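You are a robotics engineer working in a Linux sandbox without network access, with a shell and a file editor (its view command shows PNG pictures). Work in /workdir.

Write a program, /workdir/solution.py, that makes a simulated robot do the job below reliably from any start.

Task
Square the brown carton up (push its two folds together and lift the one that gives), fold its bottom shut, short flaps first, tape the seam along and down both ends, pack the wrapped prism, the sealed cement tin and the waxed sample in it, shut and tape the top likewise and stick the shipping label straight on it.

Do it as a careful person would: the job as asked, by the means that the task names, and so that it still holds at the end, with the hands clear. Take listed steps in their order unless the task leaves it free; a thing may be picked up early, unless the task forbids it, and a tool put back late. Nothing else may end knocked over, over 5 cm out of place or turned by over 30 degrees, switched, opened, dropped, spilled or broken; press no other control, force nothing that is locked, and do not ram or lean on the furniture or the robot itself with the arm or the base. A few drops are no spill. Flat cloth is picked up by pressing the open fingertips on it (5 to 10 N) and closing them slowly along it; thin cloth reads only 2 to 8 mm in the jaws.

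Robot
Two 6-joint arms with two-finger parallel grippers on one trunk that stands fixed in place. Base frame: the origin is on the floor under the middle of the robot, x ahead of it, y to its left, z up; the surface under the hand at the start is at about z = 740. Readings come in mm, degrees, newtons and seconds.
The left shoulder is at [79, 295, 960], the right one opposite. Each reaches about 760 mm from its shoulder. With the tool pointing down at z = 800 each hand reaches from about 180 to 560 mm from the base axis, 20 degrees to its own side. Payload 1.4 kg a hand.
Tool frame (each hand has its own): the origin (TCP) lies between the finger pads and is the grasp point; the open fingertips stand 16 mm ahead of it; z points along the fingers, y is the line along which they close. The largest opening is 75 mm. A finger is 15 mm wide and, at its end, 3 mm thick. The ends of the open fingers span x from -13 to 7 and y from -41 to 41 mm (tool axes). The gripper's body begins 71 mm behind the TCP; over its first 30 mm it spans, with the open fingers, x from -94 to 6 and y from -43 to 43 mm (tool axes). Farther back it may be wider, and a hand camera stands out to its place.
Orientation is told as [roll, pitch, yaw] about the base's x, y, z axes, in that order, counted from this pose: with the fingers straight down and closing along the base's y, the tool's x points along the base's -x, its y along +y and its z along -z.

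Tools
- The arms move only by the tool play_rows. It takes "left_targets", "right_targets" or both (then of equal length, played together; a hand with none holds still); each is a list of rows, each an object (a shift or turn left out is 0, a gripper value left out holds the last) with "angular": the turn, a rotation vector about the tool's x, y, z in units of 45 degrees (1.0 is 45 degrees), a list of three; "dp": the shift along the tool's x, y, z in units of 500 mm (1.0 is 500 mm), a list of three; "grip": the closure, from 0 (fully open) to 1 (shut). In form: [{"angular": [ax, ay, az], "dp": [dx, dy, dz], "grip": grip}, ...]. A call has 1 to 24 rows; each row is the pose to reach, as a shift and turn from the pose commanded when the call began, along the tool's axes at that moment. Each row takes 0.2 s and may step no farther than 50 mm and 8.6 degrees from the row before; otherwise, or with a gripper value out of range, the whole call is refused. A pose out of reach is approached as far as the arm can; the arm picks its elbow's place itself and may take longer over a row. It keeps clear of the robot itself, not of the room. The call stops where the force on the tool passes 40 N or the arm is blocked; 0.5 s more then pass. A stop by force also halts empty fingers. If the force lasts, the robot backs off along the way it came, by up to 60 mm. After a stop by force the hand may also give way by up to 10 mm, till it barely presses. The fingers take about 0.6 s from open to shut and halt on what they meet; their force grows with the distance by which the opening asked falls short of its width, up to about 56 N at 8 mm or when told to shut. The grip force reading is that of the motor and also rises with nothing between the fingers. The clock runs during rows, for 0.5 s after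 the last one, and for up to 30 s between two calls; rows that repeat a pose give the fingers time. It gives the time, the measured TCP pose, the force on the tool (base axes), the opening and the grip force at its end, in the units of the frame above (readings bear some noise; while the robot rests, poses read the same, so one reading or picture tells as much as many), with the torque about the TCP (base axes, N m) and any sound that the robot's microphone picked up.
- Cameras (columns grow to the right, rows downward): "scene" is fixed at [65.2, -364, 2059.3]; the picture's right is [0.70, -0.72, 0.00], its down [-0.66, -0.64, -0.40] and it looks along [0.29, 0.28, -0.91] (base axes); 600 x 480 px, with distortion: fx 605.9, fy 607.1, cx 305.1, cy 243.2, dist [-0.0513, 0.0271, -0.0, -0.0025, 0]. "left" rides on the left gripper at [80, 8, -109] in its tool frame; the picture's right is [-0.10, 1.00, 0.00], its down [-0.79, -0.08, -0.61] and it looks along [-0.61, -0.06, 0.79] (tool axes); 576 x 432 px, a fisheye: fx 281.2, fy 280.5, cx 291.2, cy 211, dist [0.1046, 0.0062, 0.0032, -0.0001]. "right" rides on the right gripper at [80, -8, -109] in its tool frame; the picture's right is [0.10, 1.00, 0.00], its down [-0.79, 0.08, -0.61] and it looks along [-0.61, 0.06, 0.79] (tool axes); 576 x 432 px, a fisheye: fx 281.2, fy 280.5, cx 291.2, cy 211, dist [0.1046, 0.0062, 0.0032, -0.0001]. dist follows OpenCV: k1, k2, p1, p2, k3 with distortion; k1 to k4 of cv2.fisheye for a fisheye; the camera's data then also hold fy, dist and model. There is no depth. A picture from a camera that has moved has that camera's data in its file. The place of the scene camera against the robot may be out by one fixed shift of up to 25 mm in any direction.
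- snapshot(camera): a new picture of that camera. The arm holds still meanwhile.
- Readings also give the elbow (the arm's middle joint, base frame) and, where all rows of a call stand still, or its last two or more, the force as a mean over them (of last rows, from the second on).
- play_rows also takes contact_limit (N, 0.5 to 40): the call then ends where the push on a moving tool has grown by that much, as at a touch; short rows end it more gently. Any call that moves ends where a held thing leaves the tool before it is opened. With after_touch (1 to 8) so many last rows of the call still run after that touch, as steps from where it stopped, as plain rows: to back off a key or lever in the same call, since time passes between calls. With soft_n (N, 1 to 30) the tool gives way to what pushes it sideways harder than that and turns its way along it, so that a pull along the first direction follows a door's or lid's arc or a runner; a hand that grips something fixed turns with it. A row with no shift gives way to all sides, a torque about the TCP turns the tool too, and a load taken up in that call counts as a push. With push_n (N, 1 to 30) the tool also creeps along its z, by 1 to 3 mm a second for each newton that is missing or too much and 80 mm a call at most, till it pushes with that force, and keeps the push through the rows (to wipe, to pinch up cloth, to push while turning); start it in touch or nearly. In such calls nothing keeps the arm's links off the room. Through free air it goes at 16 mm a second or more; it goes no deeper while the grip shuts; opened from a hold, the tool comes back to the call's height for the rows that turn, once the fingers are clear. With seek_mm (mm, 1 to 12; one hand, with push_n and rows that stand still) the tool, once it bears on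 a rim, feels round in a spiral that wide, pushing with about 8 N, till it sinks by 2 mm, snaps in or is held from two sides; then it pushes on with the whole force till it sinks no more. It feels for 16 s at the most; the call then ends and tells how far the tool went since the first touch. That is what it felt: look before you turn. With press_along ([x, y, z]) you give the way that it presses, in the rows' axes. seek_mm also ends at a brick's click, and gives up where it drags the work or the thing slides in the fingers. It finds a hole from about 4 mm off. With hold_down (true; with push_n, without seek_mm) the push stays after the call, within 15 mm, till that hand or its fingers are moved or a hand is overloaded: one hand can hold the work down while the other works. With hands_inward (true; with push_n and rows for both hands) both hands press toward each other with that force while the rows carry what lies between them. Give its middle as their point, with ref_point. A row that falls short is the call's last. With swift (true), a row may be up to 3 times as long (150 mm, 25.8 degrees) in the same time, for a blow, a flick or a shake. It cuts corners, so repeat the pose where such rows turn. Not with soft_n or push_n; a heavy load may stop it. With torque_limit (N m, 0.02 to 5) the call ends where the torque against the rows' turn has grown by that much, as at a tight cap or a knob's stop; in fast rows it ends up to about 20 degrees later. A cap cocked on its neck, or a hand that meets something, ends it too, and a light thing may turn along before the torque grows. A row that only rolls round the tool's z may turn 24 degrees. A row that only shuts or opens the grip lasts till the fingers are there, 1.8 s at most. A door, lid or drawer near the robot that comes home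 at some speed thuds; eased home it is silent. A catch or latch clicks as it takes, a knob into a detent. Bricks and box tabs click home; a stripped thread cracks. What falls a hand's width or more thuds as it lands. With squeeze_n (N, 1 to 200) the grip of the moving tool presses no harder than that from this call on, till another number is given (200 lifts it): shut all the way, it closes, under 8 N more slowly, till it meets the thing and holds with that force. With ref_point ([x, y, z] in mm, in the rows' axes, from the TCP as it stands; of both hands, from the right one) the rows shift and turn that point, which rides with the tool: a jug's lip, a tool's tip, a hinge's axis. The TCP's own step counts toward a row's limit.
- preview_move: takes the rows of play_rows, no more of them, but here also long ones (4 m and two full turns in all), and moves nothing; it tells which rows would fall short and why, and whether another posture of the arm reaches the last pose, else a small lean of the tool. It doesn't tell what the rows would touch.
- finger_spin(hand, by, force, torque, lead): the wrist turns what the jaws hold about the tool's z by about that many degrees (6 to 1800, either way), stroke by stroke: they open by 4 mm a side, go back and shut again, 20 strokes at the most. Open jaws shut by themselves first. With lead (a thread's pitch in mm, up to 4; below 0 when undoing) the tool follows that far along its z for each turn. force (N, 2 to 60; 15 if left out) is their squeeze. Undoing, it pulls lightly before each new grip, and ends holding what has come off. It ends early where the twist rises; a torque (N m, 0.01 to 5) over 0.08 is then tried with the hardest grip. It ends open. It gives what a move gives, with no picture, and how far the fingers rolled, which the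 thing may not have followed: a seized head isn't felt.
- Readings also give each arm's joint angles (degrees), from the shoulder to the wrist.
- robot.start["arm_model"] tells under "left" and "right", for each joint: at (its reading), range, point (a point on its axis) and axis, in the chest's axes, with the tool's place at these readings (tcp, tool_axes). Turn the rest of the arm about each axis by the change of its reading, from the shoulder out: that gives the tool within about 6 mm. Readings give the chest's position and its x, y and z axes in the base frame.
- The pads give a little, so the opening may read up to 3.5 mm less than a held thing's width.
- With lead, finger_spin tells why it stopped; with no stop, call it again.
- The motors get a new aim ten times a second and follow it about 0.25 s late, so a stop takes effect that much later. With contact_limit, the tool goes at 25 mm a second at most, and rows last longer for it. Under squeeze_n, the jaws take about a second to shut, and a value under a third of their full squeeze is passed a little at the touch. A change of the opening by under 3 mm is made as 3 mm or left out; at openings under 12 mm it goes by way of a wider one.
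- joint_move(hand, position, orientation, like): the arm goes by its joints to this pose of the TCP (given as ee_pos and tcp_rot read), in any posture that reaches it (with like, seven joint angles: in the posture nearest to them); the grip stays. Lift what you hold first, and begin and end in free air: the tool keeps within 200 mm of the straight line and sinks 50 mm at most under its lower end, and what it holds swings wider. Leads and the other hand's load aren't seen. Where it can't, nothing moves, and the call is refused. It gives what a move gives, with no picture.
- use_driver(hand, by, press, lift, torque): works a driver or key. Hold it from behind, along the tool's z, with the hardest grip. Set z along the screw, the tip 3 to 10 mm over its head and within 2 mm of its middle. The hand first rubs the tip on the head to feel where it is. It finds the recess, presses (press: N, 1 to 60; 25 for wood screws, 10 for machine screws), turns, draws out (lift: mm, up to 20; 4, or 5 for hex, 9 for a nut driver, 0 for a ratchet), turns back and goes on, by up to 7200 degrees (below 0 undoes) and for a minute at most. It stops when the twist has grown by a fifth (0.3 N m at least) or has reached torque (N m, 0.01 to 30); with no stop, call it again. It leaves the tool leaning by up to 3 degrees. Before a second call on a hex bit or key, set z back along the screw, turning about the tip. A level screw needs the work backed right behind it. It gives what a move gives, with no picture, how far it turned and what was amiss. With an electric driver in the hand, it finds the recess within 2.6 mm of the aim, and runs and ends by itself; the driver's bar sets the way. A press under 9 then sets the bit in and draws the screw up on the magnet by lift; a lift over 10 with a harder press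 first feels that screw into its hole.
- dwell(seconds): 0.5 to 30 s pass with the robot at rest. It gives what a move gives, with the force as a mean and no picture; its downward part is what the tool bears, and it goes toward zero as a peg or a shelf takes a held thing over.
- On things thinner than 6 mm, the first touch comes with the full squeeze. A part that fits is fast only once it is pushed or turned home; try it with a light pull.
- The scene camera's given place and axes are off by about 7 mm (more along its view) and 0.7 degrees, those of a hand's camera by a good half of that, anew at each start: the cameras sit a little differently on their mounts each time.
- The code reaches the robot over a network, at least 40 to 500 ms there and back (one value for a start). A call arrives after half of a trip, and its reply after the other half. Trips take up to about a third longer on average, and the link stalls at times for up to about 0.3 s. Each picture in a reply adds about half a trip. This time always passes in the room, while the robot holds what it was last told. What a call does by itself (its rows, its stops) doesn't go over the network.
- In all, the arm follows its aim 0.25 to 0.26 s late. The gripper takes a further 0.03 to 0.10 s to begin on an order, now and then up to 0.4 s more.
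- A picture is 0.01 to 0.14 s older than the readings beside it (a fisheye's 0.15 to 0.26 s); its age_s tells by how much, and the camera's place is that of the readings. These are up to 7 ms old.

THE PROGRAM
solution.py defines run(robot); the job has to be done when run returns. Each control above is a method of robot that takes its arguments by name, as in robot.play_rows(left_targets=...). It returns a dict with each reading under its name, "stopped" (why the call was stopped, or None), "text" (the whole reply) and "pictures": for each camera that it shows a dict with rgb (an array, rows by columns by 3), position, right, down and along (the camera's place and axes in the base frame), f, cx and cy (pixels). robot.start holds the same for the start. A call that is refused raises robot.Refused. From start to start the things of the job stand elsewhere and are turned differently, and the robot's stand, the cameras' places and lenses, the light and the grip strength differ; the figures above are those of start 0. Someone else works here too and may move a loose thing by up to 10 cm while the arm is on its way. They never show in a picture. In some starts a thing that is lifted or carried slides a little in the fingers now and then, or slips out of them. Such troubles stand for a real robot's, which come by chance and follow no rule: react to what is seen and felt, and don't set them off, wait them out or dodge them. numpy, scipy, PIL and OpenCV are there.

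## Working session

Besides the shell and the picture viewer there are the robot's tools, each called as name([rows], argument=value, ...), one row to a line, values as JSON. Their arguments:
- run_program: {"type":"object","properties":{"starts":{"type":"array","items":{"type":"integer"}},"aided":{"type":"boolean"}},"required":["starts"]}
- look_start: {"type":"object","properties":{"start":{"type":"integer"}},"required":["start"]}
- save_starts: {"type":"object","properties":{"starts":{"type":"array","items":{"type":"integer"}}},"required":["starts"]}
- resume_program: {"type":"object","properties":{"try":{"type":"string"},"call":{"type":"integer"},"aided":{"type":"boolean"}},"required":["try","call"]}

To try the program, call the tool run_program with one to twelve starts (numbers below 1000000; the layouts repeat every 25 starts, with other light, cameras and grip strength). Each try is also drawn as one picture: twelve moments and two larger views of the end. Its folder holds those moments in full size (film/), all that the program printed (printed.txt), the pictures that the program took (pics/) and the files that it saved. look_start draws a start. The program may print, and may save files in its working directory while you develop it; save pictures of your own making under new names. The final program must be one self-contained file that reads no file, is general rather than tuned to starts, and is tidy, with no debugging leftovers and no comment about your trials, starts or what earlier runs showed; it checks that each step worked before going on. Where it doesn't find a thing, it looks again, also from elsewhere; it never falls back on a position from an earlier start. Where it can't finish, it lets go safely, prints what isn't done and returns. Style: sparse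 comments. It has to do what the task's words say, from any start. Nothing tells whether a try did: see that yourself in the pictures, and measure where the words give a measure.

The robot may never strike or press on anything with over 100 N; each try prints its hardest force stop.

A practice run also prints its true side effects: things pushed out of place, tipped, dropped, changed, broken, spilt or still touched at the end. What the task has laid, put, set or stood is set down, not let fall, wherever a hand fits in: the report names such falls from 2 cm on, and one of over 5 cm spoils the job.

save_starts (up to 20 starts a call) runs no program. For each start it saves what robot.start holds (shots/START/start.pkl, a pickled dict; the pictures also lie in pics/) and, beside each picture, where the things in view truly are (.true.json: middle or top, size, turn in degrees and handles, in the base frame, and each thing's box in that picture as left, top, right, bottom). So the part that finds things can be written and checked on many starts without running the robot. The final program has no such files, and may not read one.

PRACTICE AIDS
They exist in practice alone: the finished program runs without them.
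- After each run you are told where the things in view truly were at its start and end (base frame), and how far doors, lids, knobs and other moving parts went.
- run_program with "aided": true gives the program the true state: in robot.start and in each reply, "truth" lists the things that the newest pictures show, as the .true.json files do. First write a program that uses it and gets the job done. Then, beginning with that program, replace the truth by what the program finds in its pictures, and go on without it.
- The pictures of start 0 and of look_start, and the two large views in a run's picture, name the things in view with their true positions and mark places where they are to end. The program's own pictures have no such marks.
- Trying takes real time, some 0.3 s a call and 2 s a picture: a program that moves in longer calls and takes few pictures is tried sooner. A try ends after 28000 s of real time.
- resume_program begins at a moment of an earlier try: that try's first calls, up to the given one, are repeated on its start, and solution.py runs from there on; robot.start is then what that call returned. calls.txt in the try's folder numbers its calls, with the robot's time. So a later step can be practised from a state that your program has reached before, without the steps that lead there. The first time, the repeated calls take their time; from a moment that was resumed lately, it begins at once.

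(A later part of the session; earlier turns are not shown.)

```bash
cd /workdir && cat src/57_move.py src/60_square.py
```

```text
PACKING_PLACE = {"left": (415, 45, -105), "right": (440, -310, -90)}


def footing(rig, thing, T, spare=(), fee=5):
    """The cost of a place for a thing: near the table's edge or near other things. Those to spare can be moved off."""
    lowest = moved(T, wire(thing.boxes))
    overhang = -min(rig.inland(p) for p in lowest[lowest[:, 2] < TABLE + 5][::2])
    brink = max(0, (62 if thing is rig.carton else 42) - rig.inland(apply(T, thing.middle)))
    if brink > 12 and T is not thing.T:
        return math.inf
    cost = 2 * brink + max(0, overhang) / 6 * (thing is not rig.gun)
    for other in rig.loose(thing):
        wanted = 40 if other in rig.items else 30
        least = min(thing.distance(thing.T, other) - 3, 14)
        way = [blend(thing.T, T, t) for t in (0.25, 0.5, 0.75) if thing not in rig.items]
        apart = thing.distance(T, other)
        if other in spare:
            cost += fee * (apart < wanted or any(thing.distance(P, other) < least for P in way))
        elif apart < least or any(thing.distance(P, other) < least for P in way):
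            return math.inf
        else:
            cost += max(0, wanted - apart) / 3
    return cost


def find_place(thing, usuals, spread, ground, cost, most=120):
    """The best place near the usual ones (x, y, heading), and its cost. `ground` is quick to reckon, `cost` is slow."""
    def total(steps):
        T = thing.at(*(steps * spread))
        fee = ((steps - centres) ** 2).sum(1).min() / 2 + ground(T)
        return (fee + cost(T), T) if fee < best[0] else NO_PLAN

    centres, best, tried, since = np.divide(usuals, spread), NO_PLAN, [vec(999, 999, 999)], 0
    heap = sorted((np.dot(steps, steps) / 2, False, tuple(centre + steps)) for centre in centres for steps in itertools.product(range(-7, 8), repeat=3))
    while heap and heap[0][0] < best[0] and len(tried) < most and since < 6 + best[0]:
        fee, grounded_yet, steps = heapq.heappop(heap)
        if np.abs(np.subtract(tried, steps)).sum(1).min() < 1.5:
            continue
        if not grounded_yet:
            heapq.heappush(heap, (fee + ground(thing.at(*np.multiply(steps, spread))), True, steps))
            continue
        tried.append(vec(*steps))
        found = total(tried[-1])
        if found[0] < best[0]:
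            best, start = found, tried[-1]
        since += best is not NO_PLAN
    for step in [size * way for size in (0.7, -0.7, 0.35, -0.35) for way in np.eye(3)] if best is not NO_PLAN else []:
        found = total(start + step)
        if found[0] < best[0]:
            best, start = found, start + step
    return best


def position(rig, cost, usuals, mover, enough):
    """Brings the carton to where the next step costs little. mover(rig, goal, things) gives a cost and the move."""
    carton, fixed, spread = rig.carton, rig.things(rig.carton, *rig.items), (18, 28, 8)

    def ground(T):
        return footing(rig, carton, T, rig.items)

    def moving(T):
        return mover(rig, T, fixed)[0] / 2

    for patience in (6, 15, 30, 60, 999):
        standing = carton.T[2, 2] > 0.9
        here = ground(carton.T) + cost(rig, carton.T, fixed) if standing else math.inf
        log("position", cost.__name__, where(carton.T), "here", round(min(here, 999)))  # dev
        if here < enough + patience:
            return
        there, goal = find_place(carton, usuals, spread, ground, lambda T: total_of(lambda: cost(rig, T, fixed), lambda: min(moving(T), 25)))
        log("   goal", goal is not None and where(goal), round(min(there, 999)))  # dev
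        if goal is None or here < ground(goal) + cost(rig, goal, fixed) + patience:
            break
        enough = ground(goal) + cost(rig, goal, fixed)
        if moving(goal) > 25:
            goal = find_place(carton, [(*goal[:2, 3], heading(goal))], spread, ground, moving, 400)[1]
            log("   via", goal is not None and where(goal))  # dev
            require(goal is not None, "the carton is out of reach")
        make_room(rig, [blend(carton.T, goal, t) for t in np.linspace(0, 1, 6)])
        move = mover(rig, goal, rig.things(carton))[1]
        require(move, "the carton cannot be moved")
        rig.guesses = [goal]
        move()
        carton.T, rig.guesses = goal, [carton.T]
        rig.review()
    require(here < math.inf, "no place for the carton is in reach")


def total_of(*costs):
    """The sum of costs that are reckoned only while it is finite."""
    total = 0.0
    for cost in costs:
        total += cost() if total < math.inf else 0
    return total


def from_above(T):
    return [shifted(T, UP * 65), T]


def hold_for(rig, hand, thing, grasps, *places, things=None):
    """The best of the grasps for taking or setting the thing at each of the places."""
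    options = [(cost + abs(rig.arm[hand].solve(places[0] @ grasp)[0][5]) / 60, sum((from_above(T @ grasp) for T in places), []), grasp)
               for cost, grasp in grasps]
    return choose(rig, hand, options, things or rig.things(thing), min(75, thing.width + 22), least=4)


def take(rig, hand, thing, grasp):
    arm, opening = rig.arm[hand], min(75, thing.width + 26)
    rig.park(rig.other(hand).hand)
    rig.travel(hand, from_above(thing.T @ grasp)[0], rig.things(), opening=opening, rest=2)
    P = rig.sight(hand, thing) @ grasp
    rig.go(hand, shifted(P, UP * 45), mm=12)
    rig.trim(hand)
    rig.go(hand, P, mm=10)
    rig.grip(hand, 0)
    log("   took", thing.name, arm.opening)  # dev
    require(abs(arm.opening - thing.width + 1) < 5, f"the {thing.name} is not in the jaws")
    arm.hold(thing, grasp)
    thing.loose = False


def set_down(rig, hand, T):
    """Lowers the held thing from just above its place and lets go."""
    arm = rig.arm[hand]
    thing, P = arm.held, T @ arm.grasp
    rig.go(hand, P, mm=9, deg=4, rest=2)
    arm.hold(None)
    thing.T, thing.loose = T, True
    rig.grip(hand, min(75, thing.width + 26))
    rig.go(hand, from_above(P)[0], mm=15)


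def bring_over(rig, hand, T):
    arm = rig.arm[hand]
    rig.travel(hand, from_above(T @ arm.grasp)[0], rig.things(), speed=0.7)
    rig.trim(hand)


def item_mover(rig, item, T, things):
    return min((hold_for(rig, h, item, item.grasps(), item.T, T, things=things) + (h,) for h in HANDS), key=lambda plan: plan[0])


def item_place(rig, item, cost, spare=()):
    """The best place on the table that an item can be brought to, if need be once those to spare have been moved."""
    things = rig.things(item, *spare)
    usuals = [(*spot, heading(item.T)) for spot in ((430, 280), (470, -60), (420, -450))]
    return find_place(item, usuals, (26, 32, 16), lambda T: footing(rig, item, T, spare),
                      lambda T: total_of(lambda: cost(T), lambda: item_mover(rig, item, T, things)[0]), 600)


def shift_item(rig, item, goal):
    require(goal is not None, f"no room for the {item.name}")
    _, grasp, hand = item_mover(rig, item, goal, rig.things(item))
    require(grasp is not None, f"the {item.name} is out of reach")
    log("shift", item.name, hand, where(item.T), "to", where(goal), round(_))  # dev
    take(rig, hand, item, grasp)
    rig.go(hand, from_above(rig.arm[hand].goal)[0], mm=12)
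    bring_over(rig, hand, goal)
    set_down(rig, hand, goal)
    rig.find(item, rig.overview())


def make_room(rig, track, *zones, but=None):
    """Moves the items out of the carton's track and out of the zones, at best to where they are handy for the packing."""
    bodies = [body for T in track for body in rig.carton.body(T)]
    bay = Box(on_table(*PACKING_PLACE[rig.packer]), -HALF * 1.1, HALF * 1.1)

    def cost(item, T):
        balls = moved(T, item.balls)
        if room(balls, bodies + list(zones)) < 32:
            return math.inf
        picking = hold_for(rig, "left", item, item.grasps(item.tilts, [0]), T, things=rig.things(rig.carton, item) + bodies[-1:])[0]
        return max(0, 130 - room(balls, bodies)) / 8 + max(0, 60 - room(balls, [bay])) / 5 + min(12, picking) + max(0, 100 - T[1, 3]) / 10

    def misplaced(item):
        apart = [room(moved(item.T, item.balls), [body]) for body in bodies]
        return apart[-1] < min(25, apart[0] - 3) or min(apart) < min(14, apart[0] - 3) or room(moved(item.T, item.balls), zones) < 0

    waiting = [item for item in rig.items if item.loose and item is not but and misplaced(item)]
    while waiting:
        item = min(waiting, key=lambda item: min(hold_for(rig, h, item, item.grasps(), item.T)[0] for h in HANDS) - 12 * bool(item.period))
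        shift_item(rig, item, item_place(rig, item, functools.partial(cost, item))[1])
        waiting.remove(item)


def dragging(rig, goal, things):
    """Slides the carton, flat or shut, with a fingertip of each hand pressed on it."""
    carton, start, dice = rig.carton, rig.carton.T, rig.dice()
    flat = isinstance(carton, Blank)
    press, spin = 5.0 if flat else 9.0, wrap(heading(goal) - heading(start))
    patches = ({"left": ((-85, 0, 9), (0, -105, 10)), "right": ((200, 0, 13), (120, -105, 13))} if flat
               else {h: ((SIDE[h] * 92, 0, LID), (SIDE[h] * 75, -60, LID)) for h in HANDS})

    def hold(spot, R, t, z=0.0):
        return tip_on(apply(blend(start, goal, t), spot) + UP * z, rz(spin * t) @ R, -UP)

    def options(h):
        best, worst = np.array(patches[h])
        for _ in range(200):
            spot, R = best + (worst - best) * dice.random(3), leaning(dice, -UP, 42)
            way = functools.partial(hold, spot, R)
            yield norm(spot - best) / 15 + 8 * (1 + R[2, 2]), itertools.starmap(way, ((0, 30), (0, 0), (0.5, 0), (1, 0), (1, 30))), way

    def move():
        for h in HANDS:
            rig.travel(h, ways[h](0, 30), rig.things(), opening=0)
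        rig.watch(*HANDS)
        n = 1 + int(max(gap(ways[h](0), ways[h](1))[0] for h in HANDS) / 10)
        steps = ([(0, z, 0, 0) for z in (20, 12, 6, 2, 0)] + [(0, 0, 0.5, 0), (0, 0, 1, 0), (0, 0, 1, 0.5)]
                 + [(k / n, 0, 1, 1) for k in range(n + 1)]
                 + [(1, 0, 1, 1), (1, 0, 1, 0.5), (1, 0, 1, 0), (1, 0, 0.5, 0), (1, 0, 0, 0), (1, 12, 0, 0), (1, 30, 0, 0)])
        rig.run({h: [ways[h](t, z) for t, z, _, _ in steps] for h in HANDS},
                push={h: [unit((ways[h](t + 0.01) - ways[h](t))[:3, 3]) * 0.45 * (press + carton.weight / 2) * ahead - UP * press * down
                          for t, _, down, ahead in steps] for h in HANDS})

    cost, ways = choose_pair(rig, options, things)
    return cost, ways and move


def pinch(B, side, along, slant, flip, angle=0.0, back=0.0):
    """Pose of a hand that pinches an upper flap so far along its edge; at a slant of 90 it comes from that end."""
    F, edge = flap_frame(B, 1, SIDES[side], min(angle, 77)), flap_frame(B, 1, SIDES[side], angle)
    R = edge[:3, :3] @ axes((0, -sind(slant), -cosd(slant)), y=(flip, 0, 0))
    return place(apply(F, (0, along, 63)), R, (-3, 0, back))


def take_flap(rig, hand, *poses):
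    """Brings the open jaws round a flap at the first pose and shuts them at the last."""
    arm = rig.arm[hand]
    rig.travel(hand, poses[0] @ pose((0, 0, -45)), rig.things(), opening=38 if len(poses) == 1 else 50)
    rig.watch(hand)
    rig.trim(hand, within=5)
    rig.go(hand, *poses, mm=10)
    if len(poses) > 1: trace(rig, "raised"); rig.look(hand)  # dev
    rig.grip(hand, 0)
    require(1.2 < arm.opening < 6, "the flap is not in the jaws")
    arm.hold(rig.carton)


def leave_flap(rig, hand):
    arm = rig.arm[hand]
    arm.hold(None)
    rig.run({hand: [arm.goal @ pose((0, 0, -back)) for back in (0, 0, 0, 10, 25, 45)]}, {hand: 32})


def sliding(B, goal, at, weight):
    """The wrench, about the point `at`, that makes a carton of this weight slide from B to the goal."""
    feet = apply(B, [(x, y, 0) for x in (-70, 70) for y in (-45, 45)])
    ways = apply(goal @ inv(B), feet) - feet
    forces = ways / (np.linalg.norm(ways, axis=1)[:, None] + 1e-6) * 0.45 * weight / 4
    return np.r_[forces.sum(0), 0, 0, np.cross(feet - at, forces)[:, 2].sum() / 1000]


def pinches(carton, side, track):
    """Options for holding a flap along the carton's track."""
    rest = [[carton_body(T, carton.bottom, HEIGHT / 2)] + [p for k, p in enumerate(flap_plates(T, 1, carton.upper, 30)) if k != side] for T in track]
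    for along, slant, flip in itertools.product((-50, 0, 50) if side > 1 else (0,), range(-60, 61, 15), (1, -1)):
        grasp = pinch(pose(), side, along, slant, flip, carton.upper[side])
        poses = [(T @ grasp, near) for T, near in zip(track, rest)]
        yield abs(slant) / 15 + abs(along) / 30 + 6 * (side < 2), poses + [(poses[-1][0] @ pose((0, 0, -45)), rest[-1])], grasp


def carrying(rig, goal, things):
    """Slides the standing carton by an upper flap."""
    carton, start = rig.carton, rig.carton.T
    if start[2, 2] < 0.9:
        return standing_up(rig, carton, goal, things)

    def move():
        take_flap(rig, hand, start @ grasp)
        way = [start] + between(start, goal, 8, 3)
        forces = [sliding(a, b, (a @ grasp)[:3, 3], carton.weight) for a, b in zip(way, way[1:])]
        rig.run({hand: [T @ grasp for T in way + [goal] * 2]}, push={hand: [forces[0] / 2, *forces, forces[-1], np.zeros(6)]}, rest=2)
        leave_flap(rig, hand)

    options = [(cost, [poses[0][0] @ pose((0, 0, -45))] + poses, grasp) for side in range(2 * (carton.upper != OPEN), 4)
               for cost, poses, grasp in pinches(carton, side, [blend(start, goal, t) for t in (0, 0.33, 0.67, 1)])]
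    cost, grasp, hand = min((choose(rig, h, options, things, 36) + (h,) for h in HANDS), key=lambda plan: plan[0])
    return cost, None if grasp is None else move


def standing_up(rig, carton, goal, things):
    """Stands the lying carton up by a flap. Where the wrist cannot lie level, the open jaws first raise the flap."""
    start = carton.T
    highest = max(range(4), key=lambda side: start[2, :3] @ SIDES[side])
    heel, axis = apply(start, -SIDES[highest] * HALF - UP * carton.bottom), np.cross(start[:3, 2], UP)

    def raised(angle):
        return turned(start, rotvec(axis * angle), heel)

    def track(rise, t, up):
        return shifted(grounded(blend(raised(rise), goal, t), carton.bottom), UP * up * (25 + 10 * sind(180 * t)))

    def raising(rise, grasp, count):
        return [pose((raised(a) @ grasp)[:3, 3], (raised(rise) @ grasp)[:3, :3]) for a in np.linspace(0, rise, count if rise else 1)]

    def options():
        for rise, side in [(0, side) for side in range(4)] + [(20, highest), (35, highest)]:
            way = [track(rise, t, 0 < t < 1) for t in (0, 0.25, 0.5, 0.75, 1)]
            if min(room(moved(T, wire(carton.boxes)), things) for T in way) > min(8, room(moved(start, wire(carton.boxes)), things) - 2):
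                for cost, poses, grasp in pinches(carton, side, way):
                    first = raising(rise, grasp, 1)[0]
                    yield cost + rise / 8, [first @ pose((0, 0, -45)), first] + poses, (rise, grasp)

    def move():
        rise, grasp = way
        log("   stand", hand, rise, ints(grasp[:3, 3]), grasp[:3, 2], round(cost))  # dev
        take_flap(rig, hand, *raising(rise, grasp, 8))
        steps = ([(0, k / 4) for k in range(1, 5)] + [(t, 1) for t in np.linspace(0, 1, len(between(raised(rise), goal, 12, 4)))]
                 + [(1, k / 6) for k in range(6, -1, -1)])
        poses = [track(rise, *step) for step in steps]
        loads = [min(1, 2 * up) * carton.weight * np.r_[UP, np.cross(UP, T[:3, :3] @ grasp[:3, 3]) / 1000] for T, (_, up) in zip(poses, steps)]
        rig.run({hand: [T @ grasp for T in poses]}, push={hand: loads}, rest=2)
        trace(rig, "stood")  # dev
        leave_flap(rig, hand)

    ways = list(options())
    cost, way, hand = min((choose(rig, h, ways, things, 40) + (h,) for h in HANDS), key=lambda plan: plan[0])
    return cost, way and move


def prod(C, hand, s, z, tilt, opening):
    """Pose of a hand that leans outward, the outer corner of its upper fingertip at (s, z) across the lying carton."""
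    R = C[:3, :3] @ ry(SIDE[hand] * tilt) @ axes(-UP, x=(0, -1, 0))
    return place(apply(C, (s, 0, z)), R, (-3, -SIDE[hand] * np.sign(R[:, 1] @ C[:3, 0]) * (opening / 2 + 3), 16))


def stop_at(C, s=-110, lift=0):
    return prod(C, "left", s, CARD + lift, 35, 0)


def rising(C, corner, opening=12.6):
    """Pose of the right hand at the fold that gives: a fingertip in the crease or, with wide jaws, the fold between them."""
    s, z = (81, 8.5) if opening > 20 else (101, CARD)
    return prod(C, "right", s + WIDTH * cosd(corner), z + WIDTH * sind(corner), 30 - corner / 10, opening)


def squaring_cost(rig, C, things):
    poses = {"left": [stop_at(C, -121, 25), stop_at(C, -121), stop_at(C, -150, 60)], "right": [rising(C, a) for a in (3, 30, 60, 90, 120, 147)]}
    corners = np.vstack(Blank.solids(135)["card"])
    swept = wire(((tuple(corners.min(0) + (10, 0, 60)), tuple(corners.max(0) + (0, 0, 45))),))
    tight = room(moved(C, swept), things)
    lying = squared(C, 90)
    return total_of(lambda: 3 * max(0, 20 - tight) if tight > 5 else math.inf,
                    lambda: sum(choose(rig, h, [(0, poses[h], h)], things, 5, clear=20)[0] for h in HANDS),
                    lambda: min(100, standing_up(rig, lying, lying.at(C[0, 3] + 15, C[1, 3], heading(C)), things)[0] / 2))


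def squared(C, corner):
    return Carton(C @ pose((WIDTH / 2 * cosd(corner), 0, HALF[1]), rx(90)), OPEN)


def square(rig):
    """Pushes the two folds together, lifts the one that gives, and folds the carton over so that it rests square."""
    blank = rig.carton
    if blank.corner == 0:
        position(rig, squaring_cost, [(430, -90, -92)], dragging, 10)
    if blank.corner < 78:
        make_room(rig, [blank.T], Box(blank.T, (-178, -45, 0), (-110, 95, 40)), Box(blank.T, (-160, -RIM - 5, 0), (-110, RIM + 5, 40)))
        push_folds(rig, blank.T, blank.corner)
        rig.review()
    require(blank.corner > 78, "the carton has not come square")
    rig.carton = squared(blank.T, blank.corner)


def clamp_flat(rig, C, opening):
    """Slides a fingertip of each hand over the table against the folds, pushes hard, and lifts the right one."""
    most = min(30, 25 + 2 * rig.setbacks)
    keys = [(0, 11, 0, 0, 4, 0, 4), (2, 11, 0, 0, 4, 0, 4), (10, 0, 0, 16, 3, 16, 2), (14, 0, 0, 16, 3, 16, 2),
            (17, 0, 0, 14, 15, 16, 0), (25, 0, 22, 0.65 * most, 15, most, -1)]
    steps = np.column_stack([np.interp(range(28), [key[0] for key in keys], column) for column in np.transpose(keys)[1:]])
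    rig.run({"left": [stop_at(C, -110 - off) for off in steps[:, 0]],
             "right": [prod(C, "right", 260 + off, opening / 2 + 3 + lift, 30, opening) for off, lift in steps[:, :2]]},
            push={h: [-SIDE[h] * C[:3, 0] * inward - UP * down for inward, down in steps[:, k:k + 2]] for h, k in zip(HANDS, (2, 4))}, rest=0)
    return math.degrees(math.asin(np.clip((apply(rig.arm["right"].now, TIP)[2] - TABLE) / WIDTH, 0.2, 0.6)))


def push_folds(rig, C, corner):
    right, across = rig.arm["right"], C[:3, 0]
    opening = 24 if corner else (12.6, 15, 11, 17)[rig.setbacks % 4]

    def push(corner, force):
        return -unit(across * (LENGTH + WIDTH * cosd(corner)) + UP * WIDTH * sind(corner)) * force

    def swing(corners, forces, rest=0):
        rig.run({"right": [rising(C, a, opening) for a in corners]}, push={"right": forces}, rest=rest)
        trace(rig, f"swing {corners[-1]:.0f} {ints((right.now - right.goal)[:3, 3] @ C[:3, :3])}")  # dev

    start = shifted(rising(C, corner * 0.9, opening), across * 16) if corner else prod(C, "right", 271, opening / 2 + 3, 30, opening)
    rig.travel("left", stop_at(C, -121, 25), rig.things(), opening=0)
    rig.travel("right", shifted(start, UP * 30), rig.things(), opening=opening)
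    rig.watch(*HANDS)
    rig.trim(*HANDS)
    rig.go_both(stop_at(C, -121), start, mm=5)
    if corner:
        rig.go("left", stop_at(C), mm=4)
        rig.run({"left": [stop_at(C)]}, push={"left": across * 6 - UP * 15})
        swing([corner] * 4, [push(corner, force) for force in (0, 2, 4, 6)])
    else:
        corner = clamp_flat(rig, C, opening)
    trace(rig, f"pushed {corner:.0f}")  # dev
    corners = np.arange(corner, 90, 3)
    swing(corners, [push(a, np.interp(a, (12, 20, 35, 60, 90), (20, 15, 11, 8, 6))) for a in corners])
    require(right.miss < 35, "the fold has got away from the right hand")
    swing((91, 93, 95), [push(90, 5) - UP * force for force in (3, 7, 10)], 1)
    rig.carton.open_to(90)
    rig.run({"left": [stop_at(C)] * 2}, push={"left": [across * 2 - UP * 10, UP * 0]})
    rig.go("left", stop_at(C, -150, 60), mm=25)
    rig.park("left")
    corners = np.arange(99, 148, 3)
    swing(corners, [-across * np.interp(a, (100, 140), (3, 0)) - UP * np.interp(a, (100, 120, 140), (11, 7, 5)) for a in corners])
    rig.call("dwell", seconds=8)
    corners = np.arange(144, 87, -4)
    swing(corners, [-UP * np.interp(a, (100, 140), (0, 4)) for a in corners], 2)
    rig.go("right", shifted(rising(C, 85), across * 40 + UP * 40))


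def tipping(rig, B, things):
    """Holds the carton, shut side up, between two fingertips and lays it on its far end."""
    goal, dice = grounded(B @ pose((15, 0, 0), ry(90)), top=LID), rig.dice()

    @functools.lru_cache(maxsize=None)
    def track(t):
        return shifted(grounded(blend(B, goal, t), top=LID), UP * 10 * sind(180 * t))

    def hold(h, leans, roll, t):
        inward = SIDE[h] * B[:3, 1]
        lean = (leans[0] + t * (leans[1] - leans[0])) @ (np.cross(UP, inward), UP)
        R = rotvec(lean) @ rotvec(B[:3, 1] * (roll + 95 * t)) @ axes(inward, x=UP)
        return tip_on(apply(track(t), (-25, -SIDE[h] * HALF[1], 15)), R, inward)

    def options(h):
        bodies = {t: [carton_body(track(t), top=LID)] for t in np.linspace(0, 1, 5)}
        for _ in range(400):
            ahead = np.clip(dice.uniform(-10, 33) + dice.normal(0, 5, 2), -10, 33)
            way = functools.partial(hold, h, [vec(dice.uniform(4, 13), -SIDE[h] * a) for a in ahead], dice.uniform(0, 360))
            yield np.abs(ahead).max() / 6, zip(map(way, bodies), bodies.values()), way

    def at(h, t, lift, off):
        return shifted(ways[h](t), UP * lift - SIDE[h] * B[:3, 1] * off)

    def play(steps, rest=1):
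        """Steps are (time along the track, lift, distance from the wall, share of the squeeze)."""
        rig.run({h: [at(h, *step[:3]) for step in steps] for h in HANDS}, rest=rest,
                push={h: [SIDE[h] * B[:3, 1] * 7 * step[3] for step in steps] for h in HANDS})
        trace(rig, "tip")  # dev

    def move():
        for h in HANDS:
            rig.travel(h, at(h, 0, 0, 20), rig.things(), opening=0)
        rig.watch()
        rig.trim(*HANDS)
        rig.guesses = [goal]
        play([(0, 0, off, 0) for off in (15, 10, 6, 3, 0, -2)] + [(0, 0, -2, k / 4) for k in range(1, 5)])
        play([(0, lift, -2, 1) for lift in (5, 12, 20, 25)] + [(t, 25, -2, 1) for t in np.linspace(0, 1, 22)], rest=2)
        play([(1, lift, -2, 1) for lift in (20, 14, 9, 5, 2, 0, -3)] + [(1, -3, -2, k / 4) for k in (3, 2, 1, 0)]
             + [(1, 0, off, 0) for off in (3, 8, 15, 25)])
        rig.carton.T, rig.guesses = goal, [B]

    cost, ways = choose_pair(rig, options, things)
    return cost, ways and move


def tipping_cost(rig, B, things):
    return tipping(rig, B, things)[0]


def tip_over(rig):
    if rig.carton.T[2, 2] > 0.9:
        position(rig, tipping_cost, [(460, -80, -25)], dragging, 60)
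        make_room(rig, [rig.carton.T], carton_body(rig.carton.T @ pose((15, 0, -15), ry(90)), RIM + 15, LID + 15))
        move = tipping(rig, rig.carton.T, rig.things(rig.carton))[1]
        require(move, "no hold for turning the carton over")
        move()
        rig.review()
    require(rig.carton.T[2, 2] < 0.1, "the carton has not turned over")
    rig.carton = Carton(rig.carton.T @ pose(R=ry(180)), SHUT)
```

```bash
cd /workdir && cat src/65_fold.py src/70_tape.py
```

```text
def astride(B, hand, along, across):
    """Axes of a hand that closes across the seam, leaning inward along it and away from the robot."""
    return B[:3, :3] @ rx(across) @ ry(SIDE[hand] * along) @ axes(-UP, x=(SIDE[hand], 0, 0))


def against(F, R, radius):
    """Pose of a shut hand that touches the outside of a flap at its middle, with its tip or with its side."""
    T = place(apply(F, (0, 0, radius)), R, TIP)
    p = apply(inv(F) @ T, SHUT_FINGERS)
    height = p[:, 0] + 2 * np.maximum(0, p[:, 2] - FLAP)
    weight = np.exp((height.min() - height) / 2)
    return shifted(T, F[:3, :3] @ (CARD / 2 - height.min(), -weight @ p[:, 1] / weight.sum(), 0))


def overfold(carton):
    """How far the short flaps can be pushed in."""
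    return 140 if carton.lower == OPEN else 128


def short_for(rig, B, things):
    last, dice, near = overfold(rig.carton), rig.dice(), wall_plates(B) + flap_plates(B, 1)[2:]

    def touch(h, R, angle, off=0.0):
        F = flap_frame(B, 1, SIDES[0] * SIDE[h], angle)
        return shifted(against(F, R, np.interp(angle, (90, 120), (58, 52))), F[:3, 0] * off)

    def options(h):
        for _ in range(70):
            along, across, spin = dice.uniform((20, -20, -25), (172 - last, 20, 25))
            way = functools.partial(touch, h, astride(B, h, along, across) @ rz(spin))
            yield abs(across) / 5 + abs(spin) / 10, ((way(*at), near) for at in ((0, 15), (50,), (90,), (last,), (65, 70))), way

    return choose_pair(rig, options, things)


def short_cost(rig, B, things):
    return short_for(rig, B, things)[0]


def fold_short(rig):
    """Pushes both short flaps in at once, well past shut, and holds them there till their creases have set."""
    position(rig, short_cost, [(440, -30, -90)], carrying, 20)
    carton, B, last = rig.carton, rig.carton.T, overfold(rig.carton)
    ways = short_for(rig, B, rig.things(carton))[1]
    require(ways, "the short flaps are out of reach")

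    def force(h, angle):
        return -flap_frame(B, 1, SIDES[0] * SIDE[h], angle)[:3, 0] * np.interp(angle, (0, 30), (0, 4))

    for h in HANDS:
        rig.travel(h, ways[h](0, 15), rig.things(), opening=0)
    rig.watch()
    rig.trim(*HANDS)
    rig.go_both(*[ways[h](0) for h in HANDS], mm=5)
    angles = np.linspace(0, last, 29)[1:]
    rig.follow({h: [ways[h](a) for a in angles] for h in HANDS}, {h: [force(h, a) for a in angles] for h in HANDS}, 2, 4)
    carton.fold((80, 80, 0, 0))
    rig.call("dwell", seconds=12)
    trace(rig, f"in {[round(rig.arm[h].miss) for h in HANDS]}")  # dev
    rig.run({h: [ways[h](a, (last - a) / 4) for a in np.linspace(last, 65, 8)] for h in HANDS})
    rig.go_both(*[ways[h](65, 70) for h in HANDS])
    require(not upstanding(rig), "a short flap has not stayed down")


def upstanding(rig):
    """Looks at everything, and gives the flaps that should lie folded in but are seen standing against the table."""
    views, carton, found = rig.review(), rig.carton, []
    for side, angle in enumerate(carton.upper):
        points = apply(flap_frame(carton.T, 1, SIDES[side], 5), [(0, y, z) for y in range(-60, 61, 10) for z in (45, 55, 65)])
        seen = []
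        for view in views:
            eye, px = view.T[:3, 3], view.project(points)
            behind = eye + (points - eye) * (eye[2] - TABLE) / np.maximum(eye[2] - points[:, 2:], 1)
            free = (view.sample(px, clear_of(view, rig.loose(), 4)) > 0.9) & [rig.inland(p) > 25 for p in behind]
            seen += list(view.sample(px, share(view, "card"))[free])
        log("   flap", side, angle, len(seen), round(sum(seen))) if angle and sum(seen) > 2 else 0  # dev
        if angle > 30 and len(seen) > 5 and np.mean(seen) > 0.6:
            found.append(side)
    return found


def spanning(B, tilt, twist, depth):
    """Pose of an open hand with a fingertip on each short flap, leaning away from the far long flap."""
    out = SIDES[2]
    R = B[:3, :3] @ rz(twist) @ axes(out * sind(tilt) - UP * cosd(tilt), x=-out)
    return place(apply(B, out * (108 * sind(tilt) / cosd(tilt) - 66) + UP * (HEIGHT / 2 - depth)), R, TIP)


def span_for(rig, B, things):
    walls = wall_plates(B)
    ways = [(abs(tilt - 23) / 2 + abs(twist) / 2, functools.partial(spanning, B, tilt, twist)) for tilt in (15, 20, 25, 30) for twist in (0, -8, 8)]
    return choose(rig, "right", [(cost, [way(-95), (way(30), walls)], way) for cost, way in ways], things, 75)


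def crease_for(rig, B, side, things):
    body, end = [carton_body(B, top=HEIGHT / 2 - 12)], SIDES[side][1]
    ways = [(abs(slant - 75) / 10, functools.partial(pinch, B, side, end * 98, end * slant, flip)) for slant in range(45, 106, 5) for flip in (1, -1)]
    stations = ((0, 45), (0,), (22,), (45, 45), (45,), (65,), (80,))
    options = ((cost, ((way(*at), body) for at in stations), way) for cost, way in ways)
    return choose(rig, "left", options, things + [flap_plates(B, 1, (0, 0, 45, 0))[5 - side]], 4)


def crease(rig, side):
    """The left hand pinches a long flap by its end and turns it in, so that it comes to rest half shut."""
    carton, B, left = rig.carton, rig.carton.T, rig.arm["left"]
    way = crease_for(rig, B, side, rig.things(carton))[1]
    require(way, "a long flap is out of reach")

    def turn(start, end):
        angles = np.linspace(start, end, 2 + int(abs(end - start) / 4))[1:]
        shares = np.minimum(1, (angles - rest) / 14) if end > start else (angles - end) / 50
        wrenches = [np.r_[-UP * 4, B[:3, 0] * SIDES[side][1] * (0.41 - 0.25 * sind(a))] * k for a, k in zip(angles, shares)]
        rig.run({"left": [way(a) for a in angles]}, push={"left": wrenches})
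        trace(rig, f"turn {end} {ints(gap(left.now, left.goal))}")  # dev

    rest = carton.upper[side]
    take_flap(rig, "left", way(rest))
    turn(rest, 30)
    require(left.miss < 20, "a long flap is caught on the short ones")
    turn(30, 80)
    carton.fold(carton.upper[:side] + (45,) + carton.upper[side + 1:])
    rig.call("dwell", seconds=4)
    turn(80, 45)
    leave_flap(rig, "left")


def fold_long(rig):
    """Folds the long flaps half in; meanwhile the right hand keeps the short ones out of their way."""
    carton = rig.carton
    position(rig, closing_cost, taping_place(carton), carrying, 30)
    if carton.upper[2] < 30:
        span = span_for(rig, carton.T, rig.things(carton))[1]
        require(span, "the short flaps cannot be held down")
        rig.travel("right", span(-95), rig.things(), opening=75)
        rig.watch("right")
        rig.go("right", span(-25), mm=15)
        rig.trim("right")
        rig.go("right", span(30), mm=6)
        crease(rig, 2)
        rig.go("right", span(-95), mm=15)
        rig.review()
    if carton.upper[3] < 30:
        crease(rig, 3)
    standing = upstanding(rig)
    carton.fold(tuple(angle * (side not in standing) for side, angle in enumerate(carton.upper)))
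    require(not standing, "a long flap has not stayed in")


def closing_cost(rig, B, things):
    return total_of(lambda: span_for(rig, B, things)[0], lambda: crease_for(rig, B, 2, things)[0],
                    lambda: crease_for(rig, B, 3, things)[0], lambda: taping_cost(rig, B, things))


def pin_reach(angle):
    return float(np.interp(angle, (45, 85), (37.5, 24)))


def pinning(B, R, angle, lift=0.0):
    height = HEIGHT / 2 - 0.5 + ((HALF[1] - CARD / 2 - pin_reach(angle)) * cosd(angle) + CARD / 2) / sind(angle)
    return tip_on(apply(B, (-25, 0, height + lift)), R, -UP)


def pin_for(rig, B, things):
    ways = [(abs(lean - 25) / 3, functools.partial(pinning, B, astride(B, "left", lean, 0))) for lean in range(10, 55, 5)]
    return choose(rig, "left", [(cost, [way(40, 25), (way(90), [carton_body(B, top=LID)])], way) for cost, way in ways], things, 75)


def pin_flaps(rig, pin):
    """The left hand presses both long flaps shut, a finger on each."""
    def force(angle):
        return -UP * 840 * np.clip((angle - 40) / 32, 0, 1) * sind(angle) ** 2 / (HALF[1] - CARD / 2 - pin_reach(angle))

    first = rig.carton.upper[2] - 5
    rig.travel("left", pin(first, 25), rig.things(), opening=2 * pin_reach(first))
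    rig.watch("left")
    rig.trim("left")
    rig.go("left", pin(first), mm=8)
    angles = [*np.linspace(40, 90, 14), 90, 90]
    rig.follow({"left": [pin(max(a, first)) for a in angles]}, {"left": [force(a) for a in angles[:-1]] + [force(90) - UP * 4]}, 4, 2,
               [2 * pin_reach(max(a, first)) for a in angles])
    _, aside, above = (rig.arm["left"].now - pin(90))[:3, 3] @ rig.carton.T[:3, :3]
    trace(rig, f"pin {aside:.0f} {above:.0f}")  # dev
    require(abs(aside) < 15 and -25 < above < 4, "the long flaps are not pressed shut")


ROLLER, ROLLER_RADIUS = vec(236, -35, 0), 12.0
END, TAIL = HALF[0] + ROLLER_RADIUS, 60.0
GUN_TILTS = (0, 8, 15, 22)


class Stroke:
    """The gun's way over the seam. A step is the roller's x and z, the gun's slope, and its push along x and z."""

    def __init__(self, rig, B, grasp):
        self.rig, self.arm, self.grasp = rig, rig.arm["right"], grasp
        self.S = B @ pose((0, 0, LID), rz(180))
        self.step = vec(-END - 30, -TAIL, 92, 0, 0)

    def gun(self, x, z, slope):
        R = np.column_stack([(-cosd(slope), 0, -sind(slope)), (-sind(slope), 0, cosd(slope)), (0, 1, 0)])
        return self.S @ place((x, 0, z), R, ROLLER)

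    def hand(self, x, z, slope):
        return self.gun(x, z, slope) @ self.grasp

    def wrench(self, step):
        force = self.S[:3, 0] * step[3] + UP * step[4]
        return np.r_[force, np.cross(apply(self.gun(*step[:3]), ROLLER) - self.hand(*step[:3])[:3, 3], force) / 1000]

    def roller(self):
        return apply(inv(self.S) @ self.arm.now @ inv(self.grasp), ROLLER)

    def learn(self, off):
        """Takes note that the roller truly lies so far from where it is reckoned."""
        self.grasp = pose(-(self.grasp @ inv(self.arm.now) @ self.S)[:3, :3] @ off) @ self.grasp

    def go(self, *keys, mm=7.0, rest=1):
        """Gives the number of times that the tape was heard coming off the roll."""
        steps, rips = [], self.rig.heard.count("rip")
        for key in map(np.array, keys):
            d = key - self.step
            steps += list(np.linspace(self.step, key, 1 + max(1, math.ceil(max(norm(d[:2]) / mm, abs(d[2]) / 3, norm(d[3:]) / 2))))[1:])
            self.step = key
        self.rig.run({"right": [self.hand(*s[:3]) for s in steps]}, push={"right": [self.wrench(s) for s in steps]}, rest=rest)
        log("   gun", ints(self.step), "at", ints(self.roller()), "F", ints(self.arm.force @ self.S[:3, :3]))  # dev
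        behind, above = self.roller()[::2] - self.step[:2]
        require(abs(above) < 25 and abs(behind) < (80 if self.step[0] > 110 else 30), "the tape gun has been held up")
        return self.rig.heard.count("rip") - rips

    def bulk(self, *keys):
        return [Balls(np.vstack([self.arm.bulk(self.arm.solve(self.hand(*key))[0], Gun.width).balls, moved(self.gun(*key), Gun.balls)]))
                for key in keys]


def stroke_for(rig, B, things):
    """The best tilt of the hand on the gun for taping the carton there."""
    keys = [(-END - 30, -TAIL, 92), (-END, -TAIL, 92), (-END, 12, 92), (-55, 12, 85), (15, 12, 63), (85, 12, 42),
            (END, 10, 36), (END, -TAIL, 36), (END, -TAIL, 60), (END + 25, -TAIL, 60)]
    strokes = [(abs(tilt - 8) / 8, Stroke(rig, B, Gun.grasp(tilt))) for tilt in GUN_TILTS]
    tight = min(room(moved(strokes[0][1].gun(*key), Gun.balls), things) for key in keys)
    options = [(cost + max(0, 30 - tight) / 2, [s.hand(*key) for key in keys], s.grasp) for cost, s in strokes if tight > 8]
    return choose(rig, "right", options, things + [carton_body(B, top=LID)], Gun.width)


def steadying(rig, stroke, things):
    """Where the left hand can wait for the gun to pass, and then hold the carton down."""
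    S, left, dice = stroke.S, rig.arm["left"], rig.dice()
    passing = stroke.bulk((-55, 12, 85), (-10, 12, 72), (35, 12, 58))
    ending = stroke.bulk((85, 12, 42), (END, -TAIL, 36), (END + 20, -TAIL, 60))
    body = [Box(S, (-HALF[0], -HALF[1], -200), (HALF[0], HALF[1], 0))]

    def options():
        for _ in range(150):
            R = leaning(dice, unit(S[:3, 1] * 0.4 - UP), 30)
            x, y = dice.uniform((-20, -55), (30, -25))
            T = tip_on(apply(S, (x, y, 0)), R, -UP)
            wait = shifted(T, UP * 25 + S[:3, 1] * (-105 - y))
            q, spare = left.solve(wait)
            if spare > 2 and room(left.balls(q, 0), passing) > 20:
                yield 10 * (1 + R[2, 2]) - x / 15 - y / 8, [wait, (T, body)], (wait, T)
    return choose(rig, "left", options(), things + ending, 0, clear=30, least=12)


def taping_cost(rig, B, things):
    """With the bottom, that takes in steadying the light carton and turning it over afterwards."""
    things = rig.things(rig.carton, rig.gun, *rig.items)
    cost, grasp = stroke_for(rig, B, things)
    bottom = [lambda: steadying(rig, Stroke(rig, B, grasp), things)[0] / 2, lambda: tipping_cost(rig, B, things) / 2]
    return total_of(lambda: cost, lambda: pin_for(rig, B, things)[0], *bottom * (rig.carton.lower == OPEN))


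def turn_gun(rig, goal):
    """Slides the gun on the table."""
    grasp = hold_for(rig, "right", rig.gun, Gun.grasps(), rig.gun.T, goal)[1]
    require(grasp is not None, "the tape gun is out of reach")
    take(rig, "right", rig.gun, grasp)
    set_down(rig, "right", goal)
    rig.find(rig.gun, [rig.look("scene"), rig.look("right")])


def ready_gun(rig, grasp):
    """Turns the gun till the wrist can take it as the taping needs."""
    gun = rig.gun

    def cost(T):
        return hold_for(rig, "right", gun, [(0, grasp)], T, turned(T, rz(-5), T[:3, 3]))[0]

    for patience in (12, 30):
        if cost(gun.T) > patience:
            there, goal = find_place(gun, [(*gun.T[:2, 3], heading(gun.T) + 30)], (25, 25, 12), lambda T: footing(rig, gun, T),
                                     lambda T: total_of(lambda: 2 * cost(T), lambda: hold_for(rig, "right", gun, Gun.grasps(), gun.T, T)[0]))
            log("gun", where(gun.T), round(min(999, cost(gun.T))), "to", goal is not None and where(goal), round(min(there, 999)))  # dev
            if goal is not None and cost(goal) + 6 < cost(gun.T):
                turn_gun(rig, goal)
    require(hold_for(rig, "right", gun, [(0, grasp)], gun.T)[0] < math.inf, "the tape gun cannot be taken")


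def return_gun(rig):
    gun = rig.gun

    def astray():
        return norm(apply(gun.T, gun.middle) - apply(gun.home, gun.middle)) > 22 or not close(gun, gun.home, 35, 15)

    if astray():
        turn_gun(rig, gun.home)
    require(not astray(), "the tape gun is not back in its place")


def tape(rig):
    """Shuts the long flaps and runs the gun up one end, along the seam and down the other end."""
    carton, right = rig.carton, rig.arm["right"]
    position(rig, taping_cost, taping_place(carton), dragging if carton.upper == SHUT else carrying, 70)
    B, things = carton.T, rig.things(carton, rig.gun)
    grasp, pin = stroke_for(rig, B, things)[1], pin_for(rig, B, things)[1]
    require(grasp is not None and pin, "the seam is out of reach")
    steady = steadying(rig, Stroke(rig, B, grasp), things)[1] if carton.lower == OPEN else None
    ready_gun(rig, grasp)
    take(rig, "right", rig.gun, grasp)
    rig.go("right", shifted(right.goal, UP * 90), mm=12)
    pin_flaps(rig, pin)
    run_seam(rig, Stroke(rig, B, right.grasp), things + [carton_body(B, top=LID)], steady)
    bring_over(rig, "right", rig.gun.T)
    set_down(rig, "right", rig.gun.T)
    require(taped(carton, rig.review()[:1], [(x, 0, LID) for x in range(-100, 101, 5)]), "there is no tape on the seam")
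    for h in HANDS:
        tail = [(SIDE[h] * HALF[0], 0, LID - down) for down in range(8, 44, 4)]
        views = rig.peek(h, apply(carton.T, tail[-1]), apply(carton.T, (SIDE[h] * 270, -170 * (h == "right"), 190)))
        taped(carton, views, [(SIDE[h] * HALF[0], 0, LID - down) for down in range(5, 100, 10)], 1)  # dev
        require(taped(carton, views, tail), "the tape does not reach down an end")
    rig.park()


def taping_place(carton):
    return [(450, -100, -30) if carton.lower == OPEN else (480, -170, -60)]


def run_seam(rig, stroke, things, steady):
    left = rig.arm["left"]
    rig.travel("right", stroke.hand(*stroke.step[:3]), things, speed=0.7)
    rig.look("right")  # dev
    stroke.go((-END, -TAIL, 92, 0, 0), (-END, -TAIL, 92, 6, 0), rest=3)
    stroke.learn(vec(-END - stroke.roller()[0], 0, 0))
    rips = stroke.go((-END, -TAIL, 92, 6, 0), (-END, -8, 92, 6, 1), (-END, 2, 92, 3, 1), (-END + 3, 18, 91, 0.5, 0), (-98, 19, 90, 0.5, 0), mm=5)
    require(rips, "the tape has not taken on the first end")
    stroke.go((-95, 12, 90, 0.5, 0), (-92, 12, 90, 0.5, -4), (-85, 12, 89, 0.5, -7), (-42, 12, 83, 0.5, -7))
    rig.carton.fold(SHUT)
    trace(rig, "on")  # dev
    rig.run({"left": [left.aim] * 3}, push={"left": [-UP * 12, -UP * 6, UP * 0]})
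    rig.go("left", shifted(left.goal, UP * 25 + stroke.S[:3, 0] * 20))
    rig.travel("left", steady[0] if steady else PARK["left"], things, opening=0 if steady else 75)
    stroke.go((90, 12, 42, 0.5, -7))
    stroke.learn(UP * (9.5 - stroke.roller()[2]))
    if steady:
        rig.go("left", shifted(steady[1], UP * 20))
        rig.go("left", steady[1], mm=7)
        rig.run({"left": [steady[1]] * 4}, push={"left": [-UP * force for force in (4, 8, 13, 18)]})
    trace(rig, "held")  # dev
    give = 3 if steady else 12
    stroke.go((106, 12, 38, 0.5, -6), (114, 13, 36, 0, 0), (END, 10, 36, 0, 0), (END + 2, -18, 36, 0, -1), mm=5)
    stroke.go((END, -20, 36, -5, -1))
    more = stroke.go((END - give / 2, 8 - TAIL, 36, -6, -1), (END - give, -TAIL, 36, -6, -1), mm=3)
    stroke.go((END - give, -TAIL, 60, -4.5, -1))
    stroke.go((END - give, -TAIL, 60, 0, 0), (END + 25, -TAIL, 60, 0, 0))
    trace(rig, f"cut {rips} {more}")  # dev
    if steady:
        rig.run({"left": [steady[1]] * 3}, push={"left": [-UP * 12, -UP * 6, UP * 0]})
        rig.go("left", shifted(steady[1], UP * 20), steady[0])
        rig.park("left")
    require(more, "the tape has not taken on the second end")


def taped(carton, views, line, show=0):
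    """Whether a line shows tape, which is warmer in colour than the card beside it, wherever it is in view."""
    bare = 0
    for view in views:
        px = view.project(apply(carton.T, np.array(line)[:, None] + np.outer((0, -8, 8, -60, -52, 52, 60), (0, 1, 0))))
        warmth = view.sample(px, tones(view)[..., 0])[view.sample(px, view.clear).min(1) > 0.9]
        if show: log("   tail", ints(10 * (warmth[:, :3].max(1) - np.median(warmth[:, 3:], 1))))  # dev
        bare += (np.abs(warmth[:, :3].T - np.median(warmth[:, 3:], 1)).max(0) < 0.09).sum()
    return bare < 4
```

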